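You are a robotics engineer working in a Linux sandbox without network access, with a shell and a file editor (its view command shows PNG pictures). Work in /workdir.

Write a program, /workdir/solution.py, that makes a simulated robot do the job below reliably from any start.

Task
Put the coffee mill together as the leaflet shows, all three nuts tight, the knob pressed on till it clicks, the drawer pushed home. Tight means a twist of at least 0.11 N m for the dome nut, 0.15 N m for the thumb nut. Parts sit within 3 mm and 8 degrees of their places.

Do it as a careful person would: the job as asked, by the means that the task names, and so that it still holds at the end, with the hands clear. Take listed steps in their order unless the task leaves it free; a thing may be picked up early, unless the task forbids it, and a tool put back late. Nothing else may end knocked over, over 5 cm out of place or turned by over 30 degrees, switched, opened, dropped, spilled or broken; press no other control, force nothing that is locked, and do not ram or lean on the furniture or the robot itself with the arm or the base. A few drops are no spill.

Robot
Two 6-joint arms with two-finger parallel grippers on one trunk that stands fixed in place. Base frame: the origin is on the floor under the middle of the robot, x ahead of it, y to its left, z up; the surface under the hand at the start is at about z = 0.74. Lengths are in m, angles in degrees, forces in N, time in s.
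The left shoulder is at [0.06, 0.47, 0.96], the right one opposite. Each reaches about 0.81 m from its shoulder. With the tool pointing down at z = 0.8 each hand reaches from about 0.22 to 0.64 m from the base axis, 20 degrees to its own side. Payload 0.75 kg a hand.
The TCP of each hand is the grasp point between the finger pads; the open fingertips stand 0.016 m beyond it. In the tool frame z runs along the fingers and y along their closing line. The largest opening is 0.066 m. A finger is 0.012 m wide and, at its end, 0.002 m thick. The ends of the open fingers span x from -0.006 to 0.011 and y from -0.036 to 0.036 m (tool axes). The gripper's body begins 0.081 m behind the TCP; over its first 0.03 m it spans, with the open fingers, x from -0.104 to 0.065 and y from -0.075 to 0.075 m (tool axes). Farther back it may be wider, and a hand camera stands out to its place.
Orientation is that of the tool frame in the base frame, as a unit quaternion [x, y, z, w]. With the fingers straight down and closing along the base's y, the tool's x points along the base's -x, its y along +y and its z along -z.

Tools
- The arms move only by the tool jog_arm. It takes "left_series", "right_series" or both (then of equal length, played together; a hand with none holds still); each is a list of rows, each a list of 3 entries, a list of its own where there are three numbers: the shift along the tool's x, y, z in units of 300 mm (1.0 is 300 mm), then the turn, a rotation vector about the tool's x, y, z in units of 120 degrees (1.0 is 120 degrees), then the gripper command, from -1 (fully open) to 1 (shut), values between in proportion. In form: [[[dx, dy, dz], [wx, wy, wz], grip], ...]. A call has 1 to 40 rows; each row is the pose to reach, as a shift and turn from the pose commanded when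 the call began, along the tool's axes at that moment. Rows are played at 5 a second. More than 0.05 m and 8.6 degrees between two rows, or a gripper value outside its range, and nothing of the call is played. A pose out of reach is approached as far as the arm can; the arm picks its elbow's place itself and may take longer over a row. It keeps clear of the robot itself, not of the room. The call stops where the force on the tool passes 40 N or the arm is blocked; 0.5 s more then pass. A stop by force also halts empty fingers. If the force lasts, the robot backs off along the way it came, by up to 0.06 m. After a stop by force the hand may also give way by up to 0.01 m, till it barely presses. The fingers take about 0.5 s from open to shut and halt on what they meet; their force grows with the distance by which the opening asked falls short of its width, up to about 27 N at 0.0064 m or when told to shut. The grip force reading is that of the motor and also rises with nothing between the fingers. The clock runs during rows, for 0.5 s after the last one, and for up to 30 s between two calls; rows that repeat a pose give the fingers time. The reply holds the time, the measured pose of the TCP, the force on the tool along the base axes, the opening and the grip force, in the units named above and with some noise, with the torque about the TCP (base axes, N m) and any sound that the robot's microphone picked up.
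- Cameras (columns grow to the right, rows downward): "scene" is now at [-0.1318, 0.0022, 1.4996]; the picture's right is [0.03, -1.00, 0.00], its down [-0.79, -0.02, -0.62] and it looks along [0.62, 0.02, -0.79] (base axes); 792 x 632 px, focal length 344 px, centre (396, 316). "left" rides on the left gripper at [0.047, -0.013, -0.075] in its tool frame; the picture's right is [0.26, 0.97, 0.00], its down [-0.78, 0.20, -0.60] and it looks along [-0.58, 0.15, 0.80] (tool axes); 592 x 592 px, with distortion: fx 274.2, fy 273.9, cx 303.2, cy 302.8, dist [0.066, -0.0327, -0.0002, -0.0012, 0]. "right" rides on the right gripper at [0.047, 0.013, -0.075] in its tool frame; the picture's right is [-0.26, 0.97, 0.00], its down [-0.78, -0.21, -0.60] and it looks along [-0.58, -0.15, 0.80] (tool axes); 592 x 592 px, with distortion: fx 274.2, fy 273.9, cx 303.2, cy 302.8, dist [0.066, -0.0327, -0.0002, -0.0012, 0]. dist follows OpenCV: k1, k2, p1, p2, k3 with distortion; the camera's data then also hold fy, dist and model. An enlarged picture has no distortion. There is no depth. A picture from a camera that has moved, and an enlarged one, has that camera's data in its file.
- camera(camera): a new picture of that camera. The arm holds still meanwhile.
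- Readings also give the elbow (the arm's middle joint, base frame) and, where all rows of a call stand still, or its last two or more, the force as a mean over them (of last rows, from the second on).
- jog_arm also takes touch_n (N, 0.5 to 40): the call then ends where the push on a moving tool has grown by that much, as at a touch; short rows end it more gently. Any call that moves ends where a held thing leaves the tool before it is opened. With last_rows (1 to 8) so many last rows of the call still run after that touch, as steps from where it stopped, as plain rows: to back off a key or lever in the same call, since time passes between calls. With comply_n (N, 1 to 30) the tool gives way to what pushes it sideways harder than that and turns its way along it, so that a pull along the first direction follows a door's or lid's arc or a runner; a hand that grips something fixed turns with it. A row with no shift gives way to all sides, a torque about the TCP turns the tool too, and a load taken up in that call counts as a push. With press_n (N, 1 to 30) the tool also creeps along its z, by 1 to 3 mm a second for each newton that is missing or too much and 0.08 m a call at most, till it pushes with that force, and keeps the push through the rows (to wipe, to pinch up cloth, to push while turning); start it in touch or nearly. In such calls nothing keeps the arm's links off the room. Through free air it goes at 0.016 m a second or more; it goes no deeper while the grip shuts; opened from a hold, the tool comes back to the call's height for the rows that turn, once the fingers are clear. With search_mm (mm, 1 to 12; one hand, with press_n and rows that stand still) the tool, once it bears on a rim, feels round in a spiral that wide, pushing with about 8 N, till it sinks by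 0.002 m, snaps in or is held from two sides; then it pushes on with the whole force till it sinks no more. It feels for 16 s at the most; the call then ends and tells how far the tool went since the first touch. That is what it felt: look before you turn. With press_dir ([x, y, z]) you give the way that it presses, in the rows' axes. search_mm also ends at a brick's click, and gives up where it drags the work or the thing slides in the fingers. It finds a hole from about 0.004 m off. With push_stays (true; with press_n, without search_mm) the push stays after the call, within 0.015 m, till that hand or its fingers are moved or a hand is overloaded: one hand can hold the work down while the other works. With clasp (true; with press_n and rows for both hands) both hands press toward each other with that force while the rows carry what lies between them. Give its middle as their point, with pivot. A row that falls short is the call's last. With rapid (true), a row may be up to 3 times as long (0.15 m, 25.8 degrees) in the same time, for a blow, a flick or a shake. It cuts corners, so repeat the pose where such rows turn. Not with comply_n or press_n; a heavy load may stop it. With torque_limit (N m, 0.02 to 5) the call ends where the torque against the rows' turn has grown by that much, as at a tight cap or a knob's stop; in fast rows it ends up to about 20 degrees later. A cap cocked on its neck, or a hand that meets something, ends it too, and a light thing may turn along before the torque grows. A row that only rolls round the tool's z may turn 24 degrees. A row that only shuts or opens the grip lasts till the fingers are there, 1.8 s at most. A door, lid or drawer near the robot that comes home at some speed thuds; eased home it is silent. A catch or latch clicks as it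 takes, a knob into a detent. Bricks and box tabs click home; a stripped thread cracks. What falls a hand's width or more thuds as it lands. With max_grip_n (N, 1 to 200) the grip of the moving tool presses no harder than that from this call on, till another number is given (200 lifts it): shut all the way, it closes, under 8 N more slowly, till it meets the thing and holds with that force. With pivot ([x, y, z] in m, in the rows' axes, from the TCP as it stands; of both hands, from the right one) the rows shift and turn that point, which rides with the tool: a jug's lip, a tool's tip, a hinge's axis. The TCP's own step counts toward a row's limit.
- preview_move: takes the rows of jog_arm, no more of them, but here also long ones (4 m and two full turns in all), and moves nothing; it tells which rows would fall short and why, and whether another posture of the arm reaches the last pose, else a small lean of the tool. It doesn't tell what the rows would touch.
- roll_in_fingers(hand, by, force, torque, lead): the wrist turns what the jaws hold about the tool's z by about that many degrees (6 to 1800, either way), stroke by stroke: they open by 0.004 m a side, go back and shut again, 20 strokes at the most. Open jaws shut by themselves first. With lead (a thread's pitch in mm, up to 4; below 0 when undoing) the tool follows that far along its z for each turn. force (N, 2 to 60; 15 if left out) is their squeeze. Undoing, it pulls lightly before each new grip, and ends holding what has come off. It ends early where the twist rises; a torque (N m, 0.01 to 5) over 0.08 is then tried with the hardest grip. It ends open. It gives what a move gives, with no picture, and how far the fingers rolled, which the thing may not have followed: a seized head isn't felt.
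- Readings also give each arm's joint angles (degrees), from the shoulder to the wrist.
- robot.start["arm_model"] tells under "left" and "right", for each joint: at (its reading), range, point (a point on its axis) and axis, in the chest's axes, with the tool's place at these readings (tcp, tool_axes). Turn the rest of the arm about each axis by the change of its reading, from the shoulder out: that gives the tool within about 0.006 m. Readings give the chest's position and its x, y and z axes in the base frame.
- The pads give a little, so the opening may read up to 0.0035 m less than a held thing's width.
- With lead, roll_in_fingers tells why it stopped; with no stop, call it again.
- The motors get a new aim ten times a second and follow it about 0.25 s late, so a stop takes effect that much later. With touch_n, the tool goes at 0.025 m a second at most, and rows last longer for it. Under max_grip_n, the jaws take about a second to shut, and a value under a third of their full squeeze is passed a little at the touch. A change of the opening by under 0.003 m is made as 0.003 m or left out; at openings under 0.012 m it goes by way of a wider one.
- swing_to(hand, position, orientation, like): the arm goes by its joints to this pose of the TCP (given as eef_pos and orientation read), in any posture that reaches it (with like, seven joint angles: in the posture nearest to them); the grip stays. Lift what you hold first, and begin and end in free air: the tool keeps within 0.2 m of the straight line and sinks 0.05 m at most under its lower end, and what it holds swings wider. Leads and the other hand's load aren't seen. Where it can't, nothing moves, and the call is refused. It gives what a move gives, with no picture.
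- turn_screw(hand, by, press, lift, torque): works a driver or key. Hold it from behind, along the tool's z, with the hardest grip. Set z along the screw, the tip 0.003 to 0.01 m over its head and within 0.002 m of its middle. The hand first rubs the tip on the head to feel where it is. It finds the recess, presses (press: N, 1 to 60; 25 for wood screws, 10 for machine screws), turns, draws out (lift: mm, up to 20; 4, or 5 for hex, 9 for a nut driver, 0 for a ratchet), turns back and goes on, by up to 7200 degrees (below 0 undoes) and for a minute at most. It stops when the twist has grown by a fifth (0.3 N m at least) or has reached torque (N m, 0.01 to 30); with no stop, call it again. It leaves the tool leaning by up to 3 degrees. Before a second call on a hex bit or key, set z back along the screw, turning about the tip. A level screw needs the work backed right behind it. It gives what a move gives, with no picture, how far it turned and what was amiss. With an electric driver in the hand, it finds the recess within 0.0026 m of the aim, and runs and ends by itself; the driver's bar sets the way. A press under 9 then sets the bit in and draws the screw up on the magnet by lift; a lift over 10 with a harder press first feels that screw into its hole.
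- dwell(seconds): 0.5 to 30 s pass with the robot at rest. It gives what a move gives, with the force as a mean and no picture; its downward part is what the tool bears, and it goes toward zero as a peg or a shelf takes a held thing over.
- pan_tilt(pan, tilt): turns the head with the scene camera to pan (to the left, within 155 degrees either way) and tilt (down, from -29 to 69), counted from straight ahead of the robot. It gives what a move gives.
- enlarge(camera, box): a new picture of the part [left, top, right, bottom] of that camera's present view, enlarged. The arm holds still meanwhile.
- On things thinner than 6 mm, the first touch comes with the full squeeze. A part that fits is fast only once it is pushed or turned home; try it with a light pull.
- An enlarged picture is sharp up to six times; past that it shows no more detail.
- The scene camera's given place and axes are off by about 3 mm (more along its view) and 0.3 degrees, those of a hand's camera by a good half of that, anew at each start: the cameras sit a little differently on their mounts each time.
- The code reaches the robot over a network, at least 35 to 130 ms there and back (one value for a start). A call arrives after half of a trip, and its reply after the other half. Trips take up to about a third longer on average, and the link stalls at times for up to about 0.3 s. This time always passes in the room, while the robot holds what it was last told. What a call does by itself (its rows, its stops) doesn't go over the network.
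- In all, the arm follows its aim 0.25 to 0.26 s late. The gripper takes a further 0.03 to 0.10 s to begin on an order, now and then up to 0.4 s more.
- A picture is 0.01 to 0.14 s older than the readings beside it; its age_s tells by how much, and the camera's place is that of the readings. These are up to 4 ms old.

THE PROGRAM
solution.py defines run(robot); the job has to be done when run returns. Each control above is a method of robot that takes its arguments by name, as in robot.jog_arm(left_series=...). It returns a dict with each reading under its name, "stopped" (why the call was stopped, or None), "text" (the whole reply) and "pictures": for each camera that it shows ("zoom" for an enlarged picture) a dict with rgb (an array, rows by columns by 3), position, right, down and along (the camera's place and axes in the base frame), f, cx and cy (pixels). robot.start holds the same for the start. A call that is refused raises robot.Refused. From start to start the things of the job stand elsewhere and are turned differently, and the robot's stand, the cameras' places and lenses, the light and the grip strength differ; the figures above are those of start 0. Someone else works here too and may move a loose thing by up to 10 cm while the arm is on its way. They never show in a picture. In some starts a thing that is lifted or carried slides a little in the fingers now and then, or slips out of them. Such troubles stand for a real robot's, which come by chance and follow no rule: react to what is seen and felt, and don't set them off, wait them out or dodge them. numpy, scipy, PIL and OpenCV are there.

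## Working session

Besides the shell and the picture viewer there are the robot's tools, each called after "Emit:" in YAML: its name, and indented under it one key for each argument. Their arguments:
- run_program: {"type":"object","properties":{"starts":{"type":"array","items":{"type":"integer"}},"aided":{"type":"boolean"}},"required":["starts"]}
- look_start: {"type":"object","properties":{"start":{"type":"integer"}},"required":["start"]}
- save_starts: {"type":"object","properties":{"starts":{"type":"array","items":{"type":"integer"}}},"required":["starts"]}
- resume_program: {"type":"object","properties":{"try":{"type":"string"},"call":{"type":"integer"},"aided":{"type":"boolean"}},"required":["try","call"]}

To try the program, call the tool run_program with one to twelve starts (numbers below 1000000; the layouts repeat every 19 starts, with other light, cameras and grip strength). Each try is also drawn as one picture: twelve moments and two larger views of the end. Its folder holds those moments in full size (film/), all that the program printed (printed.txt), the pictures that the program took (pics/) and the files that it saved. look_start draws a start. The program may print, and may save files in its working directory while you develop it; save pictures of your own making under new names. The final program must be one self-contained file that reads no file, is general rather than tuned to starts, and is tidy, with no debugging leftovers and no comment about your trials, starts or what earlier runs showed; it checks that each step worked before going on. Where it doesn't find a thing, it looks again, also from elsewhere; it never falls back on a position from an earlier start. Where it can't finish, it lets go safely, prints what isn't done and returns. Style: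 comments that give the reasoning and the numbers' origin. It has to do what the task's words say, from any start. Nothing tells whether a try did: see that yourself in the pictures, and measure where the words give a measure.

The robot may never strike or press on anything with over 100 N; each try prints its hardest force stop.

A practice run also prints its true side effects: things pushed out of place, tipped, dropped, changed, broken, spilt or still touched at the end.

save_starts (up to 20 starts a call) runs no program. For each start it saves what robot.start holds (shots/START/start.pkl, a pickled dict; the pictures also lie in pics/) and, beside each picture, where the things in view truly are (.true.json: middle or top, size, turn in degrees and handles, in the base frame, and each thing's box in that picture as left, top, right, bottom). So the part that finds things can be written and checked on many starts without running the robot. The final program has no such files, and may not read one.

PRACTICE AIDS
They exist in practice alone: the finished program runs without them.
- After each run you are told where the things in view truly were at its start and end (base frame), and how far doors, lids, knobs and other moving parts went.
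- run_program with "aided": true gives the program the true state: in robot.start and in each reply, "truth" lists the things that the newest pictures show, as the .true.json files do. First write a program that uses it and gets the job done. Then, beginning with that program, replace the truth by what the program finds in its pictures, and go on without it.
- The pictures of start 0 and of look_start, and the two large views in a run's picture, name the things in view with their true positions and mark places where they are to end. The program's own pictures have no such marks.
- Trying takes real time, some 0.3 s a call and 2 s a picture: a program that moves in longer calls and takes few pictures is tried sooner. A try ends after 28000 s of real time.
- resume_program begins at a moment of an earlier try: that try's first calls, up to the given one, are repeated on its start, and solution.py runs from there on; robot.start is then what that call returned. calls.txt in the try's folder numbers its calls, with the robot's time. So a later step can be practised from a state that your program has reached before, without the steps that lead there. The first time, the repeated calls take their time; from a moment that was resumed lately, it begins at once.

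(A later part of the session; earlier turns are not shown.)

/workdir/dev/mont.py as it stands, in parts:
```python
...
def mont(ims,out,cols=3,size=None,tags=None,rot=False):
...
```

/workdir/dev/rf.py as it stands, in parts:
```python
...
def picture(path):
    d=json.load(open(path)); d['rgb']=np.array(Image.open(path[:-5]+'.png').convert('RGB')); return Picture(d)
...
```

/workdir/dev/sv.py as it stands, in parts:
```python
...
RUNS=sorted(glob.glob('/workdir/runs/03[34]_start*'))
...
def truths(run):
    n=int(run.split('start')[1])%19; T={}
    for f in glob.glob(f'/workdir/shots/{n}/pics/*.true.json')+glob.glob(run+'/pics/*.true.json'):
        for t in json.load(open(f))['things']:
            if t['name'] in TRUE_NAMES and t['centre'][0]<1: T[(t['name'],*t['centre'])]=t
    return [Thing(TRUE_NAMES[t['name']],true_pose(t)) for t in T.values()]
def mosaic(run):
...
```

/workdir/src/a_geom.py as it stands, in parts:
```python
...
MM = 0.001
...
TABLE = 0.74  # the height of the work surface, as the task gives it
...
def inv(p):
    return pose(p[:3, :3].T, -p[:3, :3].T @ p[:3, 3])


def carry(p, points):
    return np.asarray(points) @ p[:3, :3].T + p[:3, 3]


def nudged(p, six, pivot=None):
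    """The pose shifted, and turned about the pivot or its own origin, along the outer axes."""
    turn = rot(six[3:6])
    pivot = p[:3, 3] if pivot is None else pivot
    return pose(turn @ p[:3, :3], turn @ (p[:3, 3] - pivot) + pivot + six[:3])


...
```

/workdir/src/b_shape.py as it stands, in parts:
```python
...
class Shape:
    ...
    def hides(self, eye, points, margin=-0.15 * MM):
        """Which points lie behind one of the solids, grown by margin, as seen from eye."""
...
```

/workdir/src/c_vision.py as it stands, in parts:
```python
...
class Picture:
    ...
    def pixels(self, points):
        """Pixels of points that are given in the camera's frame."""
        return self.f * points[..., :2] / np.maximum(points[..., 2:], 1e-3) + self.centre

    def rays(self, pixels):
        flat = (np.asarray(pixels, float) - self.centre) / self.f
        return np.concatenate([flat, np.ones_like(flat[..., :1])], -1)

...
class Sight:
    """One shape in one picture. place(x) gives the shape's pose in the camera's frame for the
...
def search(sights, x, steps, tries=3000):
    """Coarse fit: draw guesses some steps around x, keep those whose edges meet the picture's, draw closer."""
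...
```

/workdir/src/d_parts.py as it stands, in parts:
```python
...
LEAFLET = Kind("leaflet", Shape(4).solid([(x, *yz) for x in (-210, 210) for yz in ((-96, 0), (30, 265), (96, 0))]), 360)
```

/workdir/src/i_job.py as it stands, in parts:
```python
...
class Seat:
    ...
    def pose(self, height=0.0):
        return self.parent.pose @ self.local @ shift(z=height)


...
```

View /tmp/a.png

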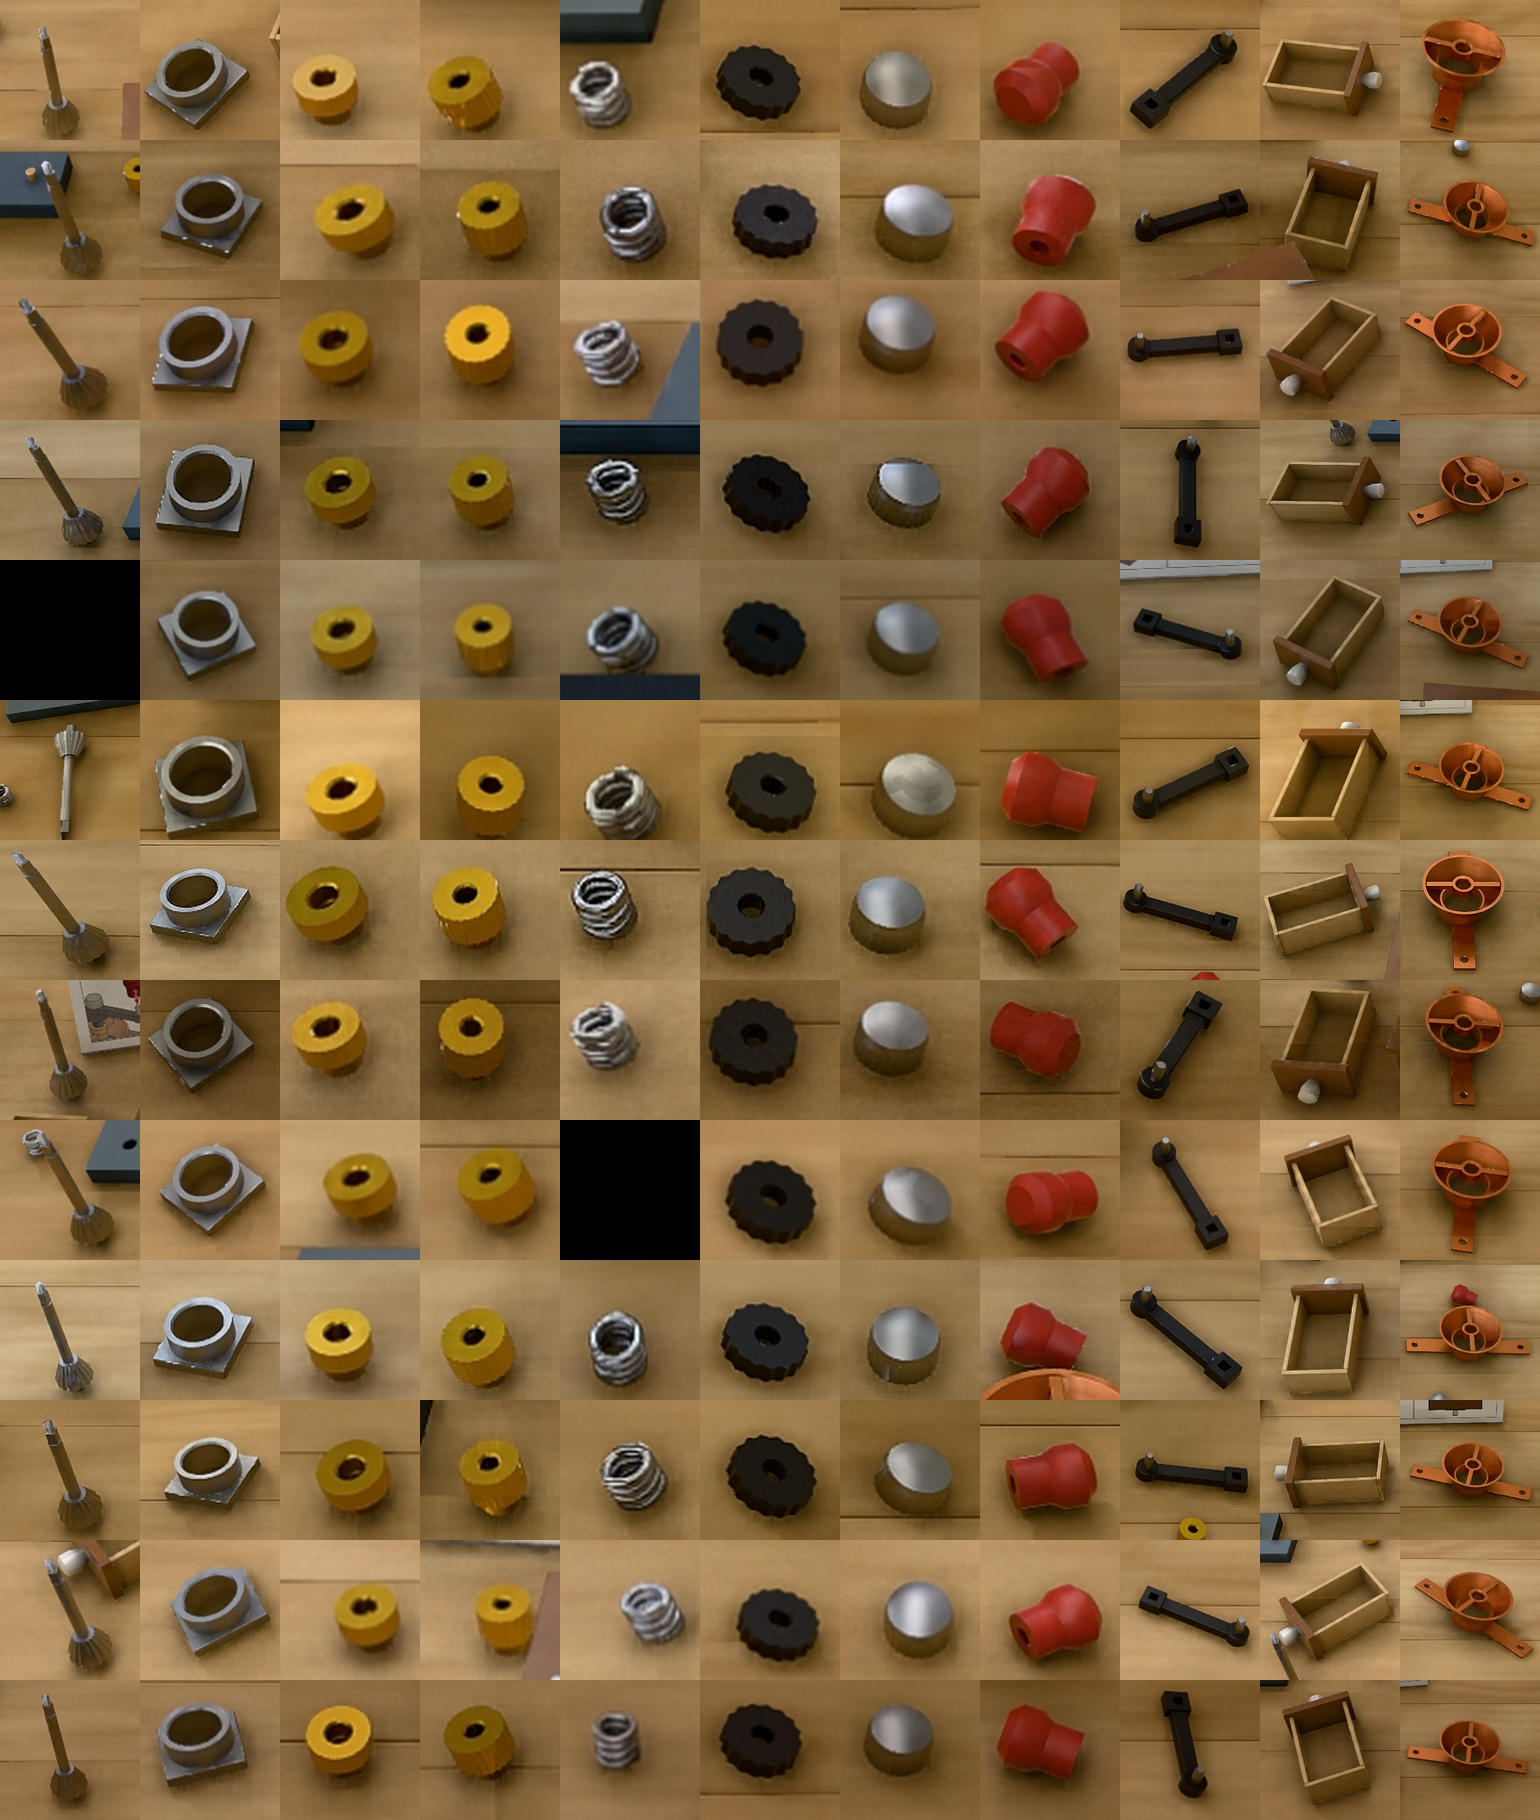

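View /tmp/b.png

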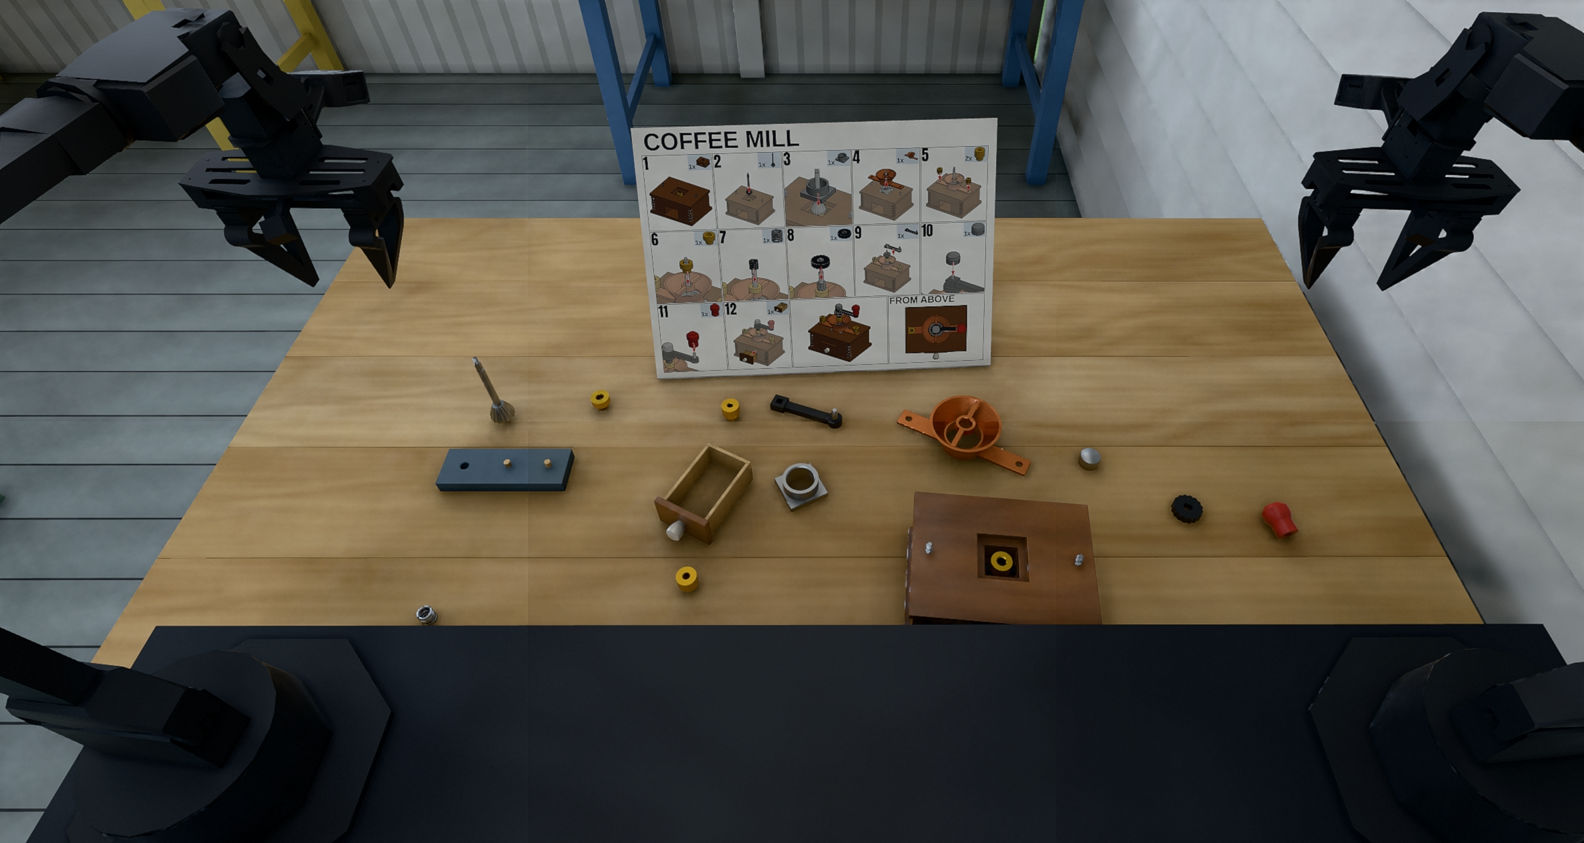

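```bash
cd /workdir; cat > /tmp/c.py <<'E'
exec(open('/workdir/dev/sv.py').read())
F={}
def sil(p,t):
    m=np.zeros(p.rgb.shape[:2],np.uint8); sh=t.kind.shape; back=inv(p.pose)@t.pose
    px=p.pixels(carry(back,sh.corners)); lo=np.maximum(px.min(0),0).astype(int); hi=np.minimum(px.max(0),p.size-1).astype(int)
    g=np.stack(np.meshgrid(np.arange(lo[0],hi[0],2),np.arange(lo[1],hi[1],2)),-1).reshape(-1,2)
    if not len(g): return g
    e=inv(back); return g[sh.hides(e[:3,3],carry(e,p.rays(g)*3),-.5*MM)]
for run in RUNS:
    p=mosaic(run); T=truths(run)
    l=np.log(cv2.GaussianBlur(p.rgb.astype(np.float32),(0,0),1)+10)
    g=np.array([(x,y,TABLE) for x in np.arange(.3,.6,.01) for y in np.arange(-.45,.5,.01)]); u=p.pixels(carry(inv(p.pose),g)).astype(int)
    tab=np.median(l[u[:,1],u[:,0]],0); d=l-tab; f=np.stack([d.mean(2),d[...,0]-d[...,1],d[...,1]-d[...,2]],-1)
    print(np.exp(tab).round(),end=' ')
    F.setdefault('table',[]).append(f[u[:,1],u[:,0]])
    for t in T:
        if t.kind is LEAFLET: pass
        else:
            s=Sight(p,t.kind.shape,lambda x:inv(p.pose)@nudged(t.pose,np.r_[x,0,0,0,0])); sp=np.array([5,5])*MM
            x=search([s],np.zeros(2),np.diag(sp),900); t.local=nudged(t.pose,np.r_[x,0,0,0,0])
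        u=sil(p,t); 
        if len(u): F.setdefault(t.kind.name,[]).append(f[u[:,1],u[:,0]])
pickle.dump(F,open('/tmp/F.pkl','wb'))
ims=[];tags=[]
for k,v in F.items():
    v=np.vstack(v)
    for i,j,r in ((1,2,[[-.8,1.4],[-1.3,1.6]]),(0,2,[[-2,1],[-1.3,1.6]])):
        h=np.histogram2d(v[:,j],v[:,i],(116,110),r[::-1])[0]; im=cv2.resize((255*(h/h.max())**.4).astype(np.uint8),None,fx=2,fy=2,interpolation=0)[::-1]
        im=np.dstack([im]*3)
        for val in np.arange(-2,2,.5):
            x=int((val-r[0][0])/(r[0][1]-r[0][0])*220); y=231-int((val+1.3)/2.9*232)
            if 0<=x<220: im[::3,x]=(255,0,0) if val==0 else (0,110,0)
            if 0<=y<232: im[y,::3]=(255,0,0) if val==0 else (0,110,0)
        im[:,0]=(0,0,255); im[0]=(0,0,255)
        ims.append(im); tags.append(k+(' a-b' if i else ' L-b'))
mont(ims,'/tmp/a.png',8,tags=tags)
E
python /tmp/c.py
```

```text
[170. 133.  84.] [153. 119.  75.] [156. 119.  77.] [140. 114.  78.] [138. 116.  81.] [157. 120.  68.] [158. 128.  84.] [131. 100.  57.] [164. 128.  83.] [163. 133.  92.] [154. 121.  75.] [183. 147. 102.] [144. 111.  69.] 
```

View /tmp/a.png

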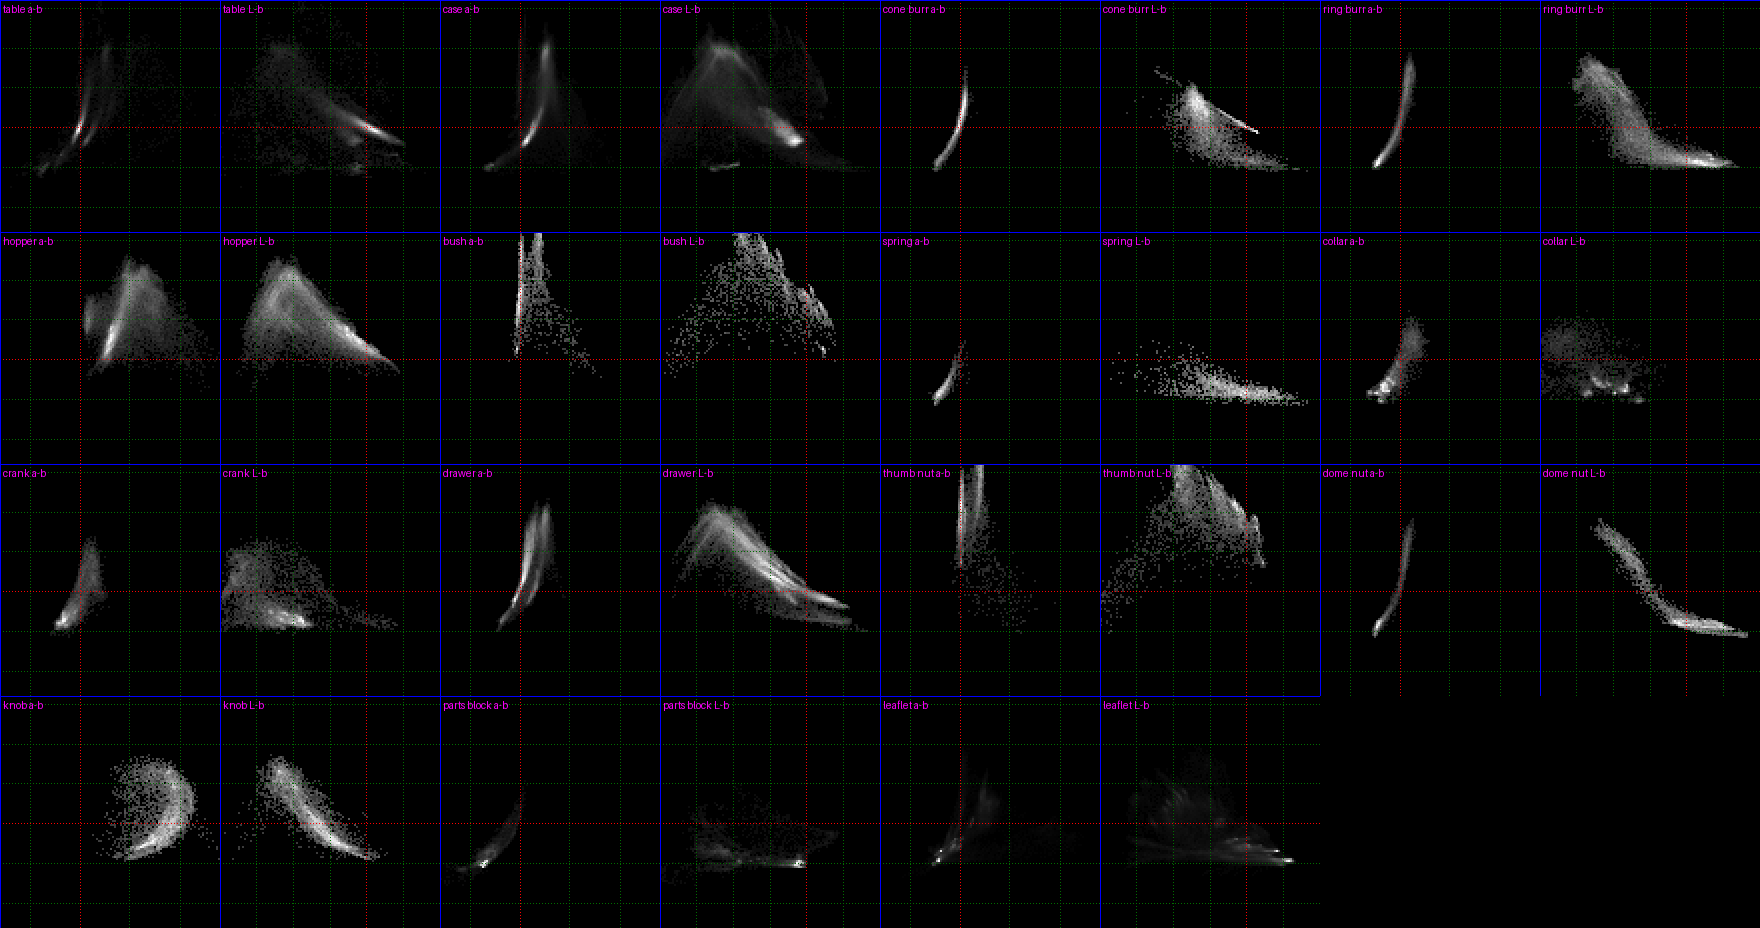

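```bash
cd /workdir; cat > /tmp/c.py <<'E'
exec(open('/workdir/dev/sv.py').read())
def classes(rgb):
    hsv=cv2.cvtColor(rgb,cv2.COLOR_RGB2HSV_FULL).astype(np.float32); h,s,v=hsv[...,0]*360/256,hsv[...,1]/255,hsv[...,2]
    wood=(h>28)&(h<46)&(s>.35)&(s<.75)&(v>80)
    tab=np.median(rgb[wood],0)
    b=cv2.GaussianBlur(rgb.astype(np.float32),(0,0),1)*(np.float32([150,115,68])/tab).astype(np.float32)
    h,s,v=cv2.split(cv2.cvtColor(b,cv2.COLOR_RGB2HSV)); h=(h+60)%360-60
    return dict(wood=(h>30)&(h<44)&(s>.38)&(s<.8)&(v>70), black=(v<65)&(s*v<22), steel=(s<.3)&(v>=65), blue=(h>160)&(h<240)&(s>.18)&(v>35), red=(h<11)&(h>-20)&(s>.5)&(v>50),
      brown=(h>=11)&(h<29)&(s>.3)&(v>45)&(s*v>22), brass=(h>35)&(h<58)&(s*v>105)&(s>.62)),tab
col=dict(wood=(90,90,60),black=(0,0,120),steel=(255,255,255),blue=(0,200,255),red=(255,0,0),brown=(200,100,0),brass=(255,255,0))
ims=[]
def paint(rgb):
    c,tab=classes(rgb); im=np.zeros_like(rgb); print(tab,end='')
    for k,m in c.items(): im[m]=col[k]
    return im
rows=[]
for run in [RUNS[i] for i in (2,5,7,11)]:
    p=mosaic(run); u=p.pixels(carry(inv(p.pose),[(.3,.56,TABLE),(.7,0,TABLE)])).astype(int)
    im=paint(p.rgb)[u[1,1]-40:u[1,1]+560,u[0,0]:u[0,0]+1900]
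    h=paint(picture(sorted(glob.glob(run+'/pics/*left.json'))[-1]).rgb)
    rows.append(np.hstack([cv2.resize(im,(1425,450),interpolation=cv2.INTER_AREA),cv2.resize(h,(450,450),interpolation=cv2.INTER_AREA)]))
Image.fromarray(np.vstack(rows)).save('/tmp/a.png')
E
python /tmp/c.py
```

```text
[156. 120.  76.][152. 118.  79.][164. 126.  70.][203. 155.  95.][138. 105.  60.][168. 126.  78.][183. 147. 101.][185. 153. 102.]
```

View /tmp/a.png

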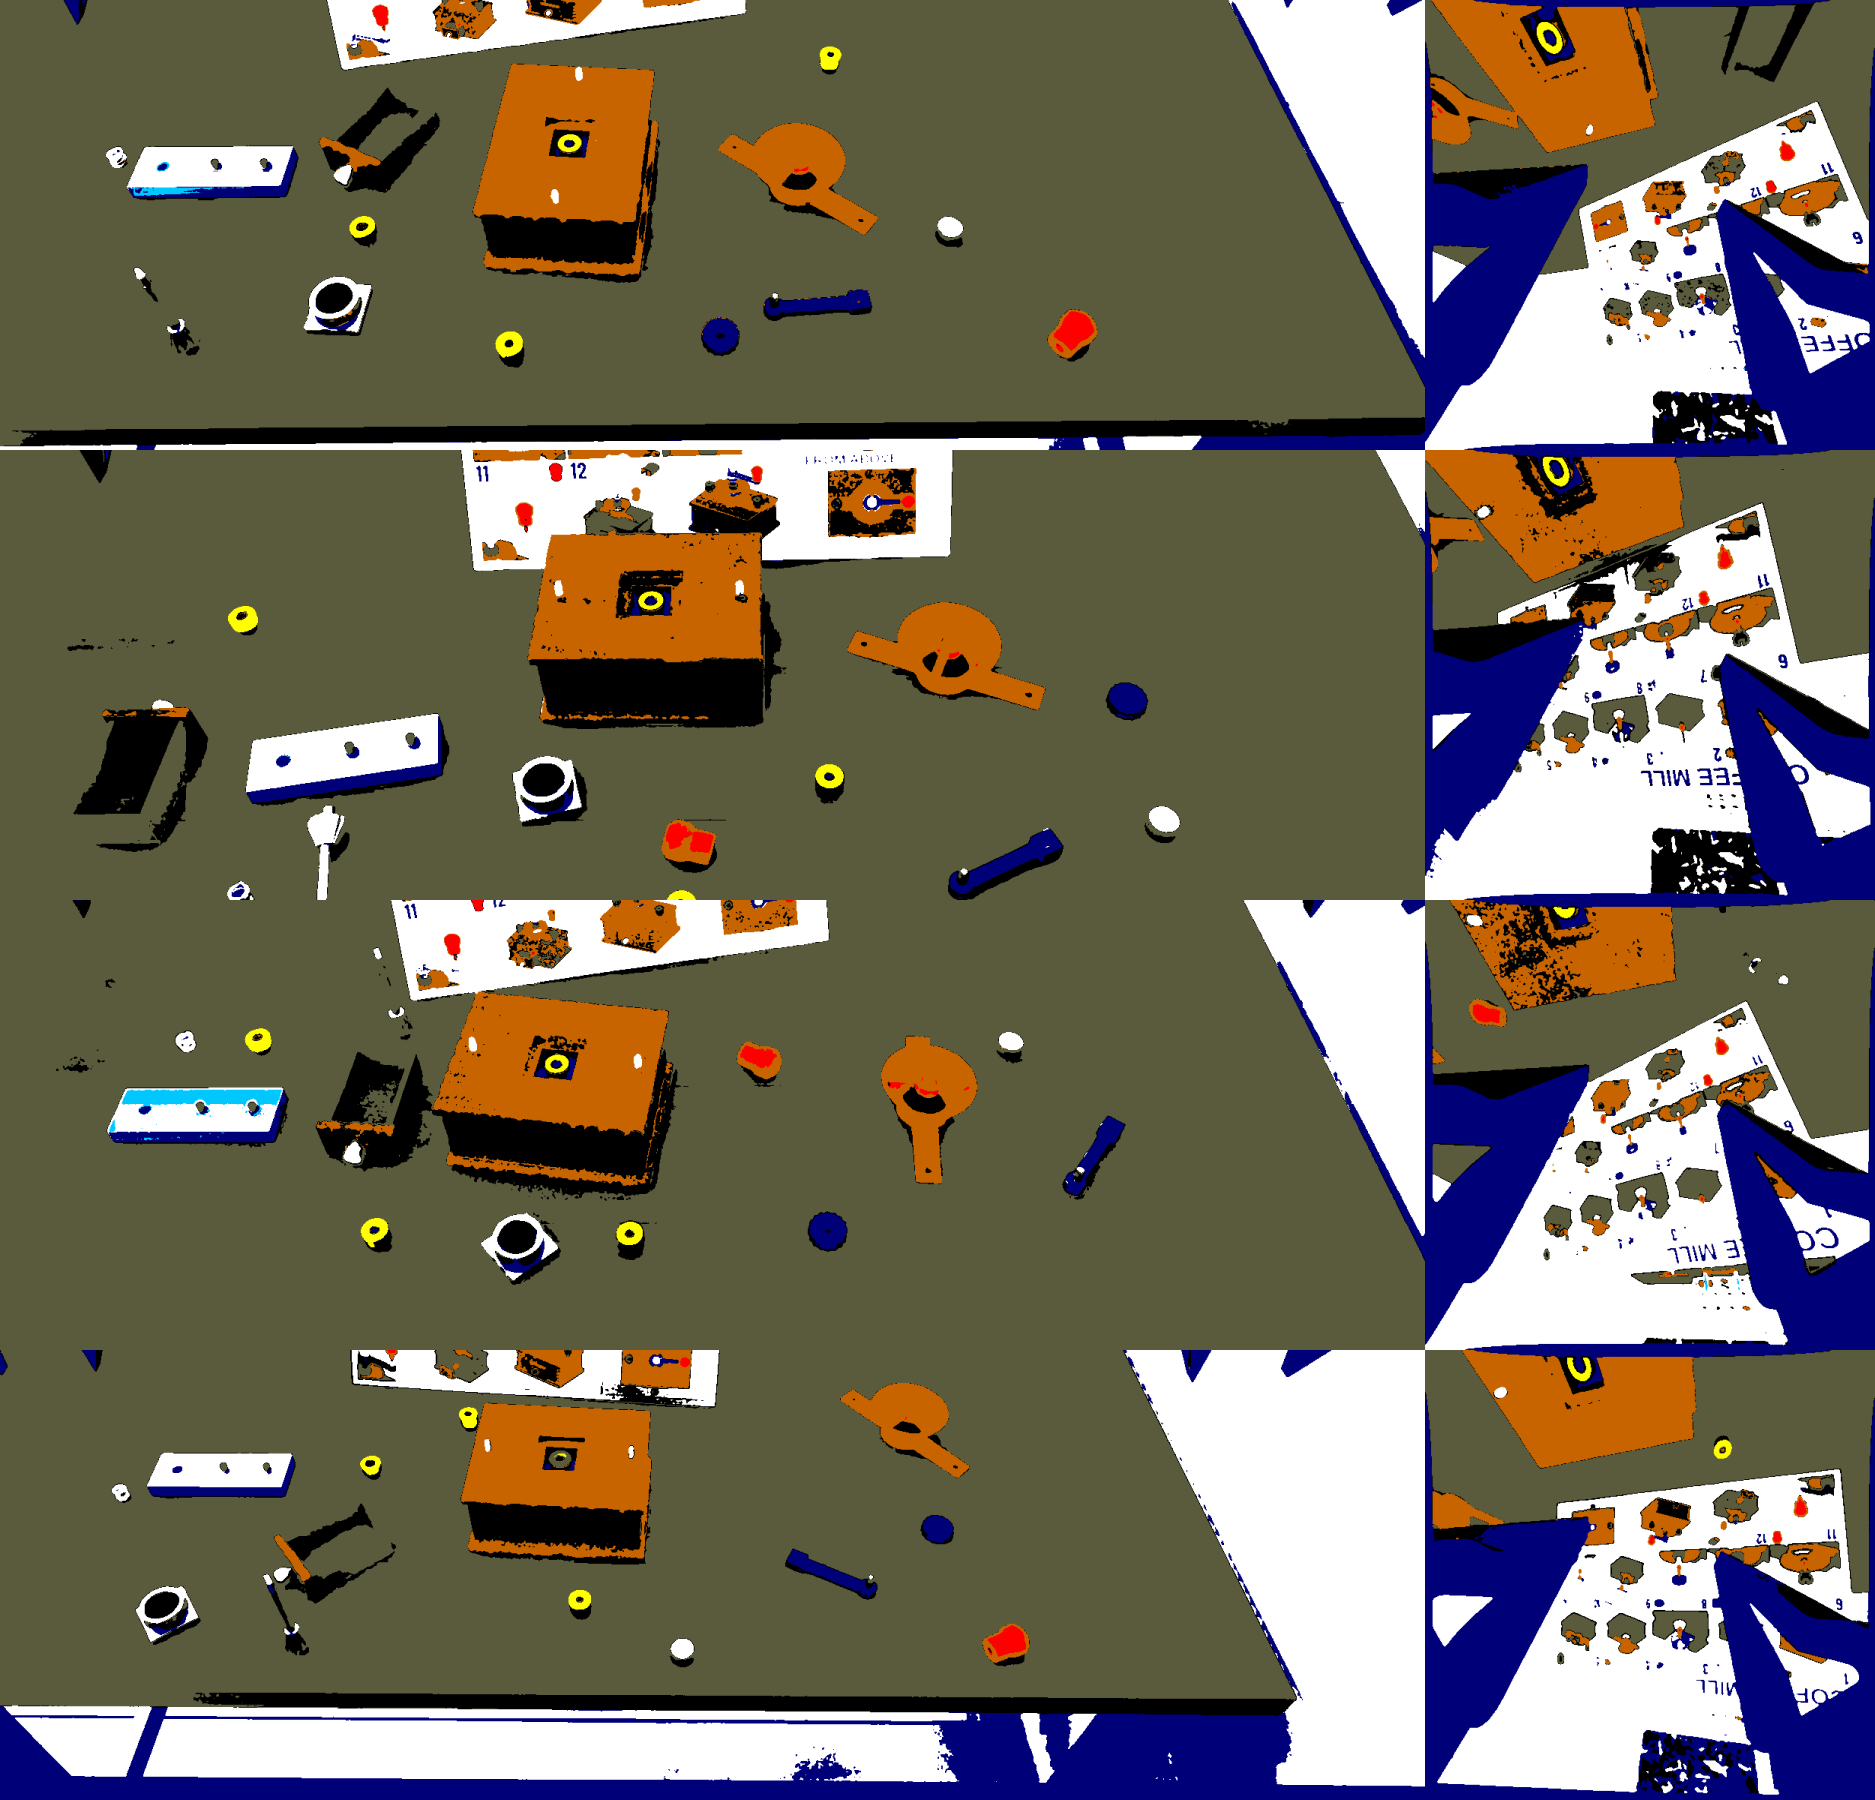

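```bash
cd /workdir; cat > /tmp/c.py <<'E'
exec(open('/workdir/dev/sv.py').read())
run=RUNS[4]; p=mosaic(run); k=p.size[0]/1584
L=[t for t in truths(run) if t.kind is LEAFLET][0]
for u,z in (((657,378),0.002),((991,364),0.002),((632,128),.265),((997,118),.265)):
    r=p.pose[:3,:3]@p.rays(np.array(u)*k); w=p.pose[:3,3]+r*(TABLE+z-p.pose[2,3])/r[2]; print(carry(inv(L.pose),w)/MM)
E
python /tmp/c.py
```

```text
[-212.2  -98.7    2. ]
[209.2 -97.5   2. ]
[-209.    46.9  265. ]
[206.7  45.8 265. ]
```

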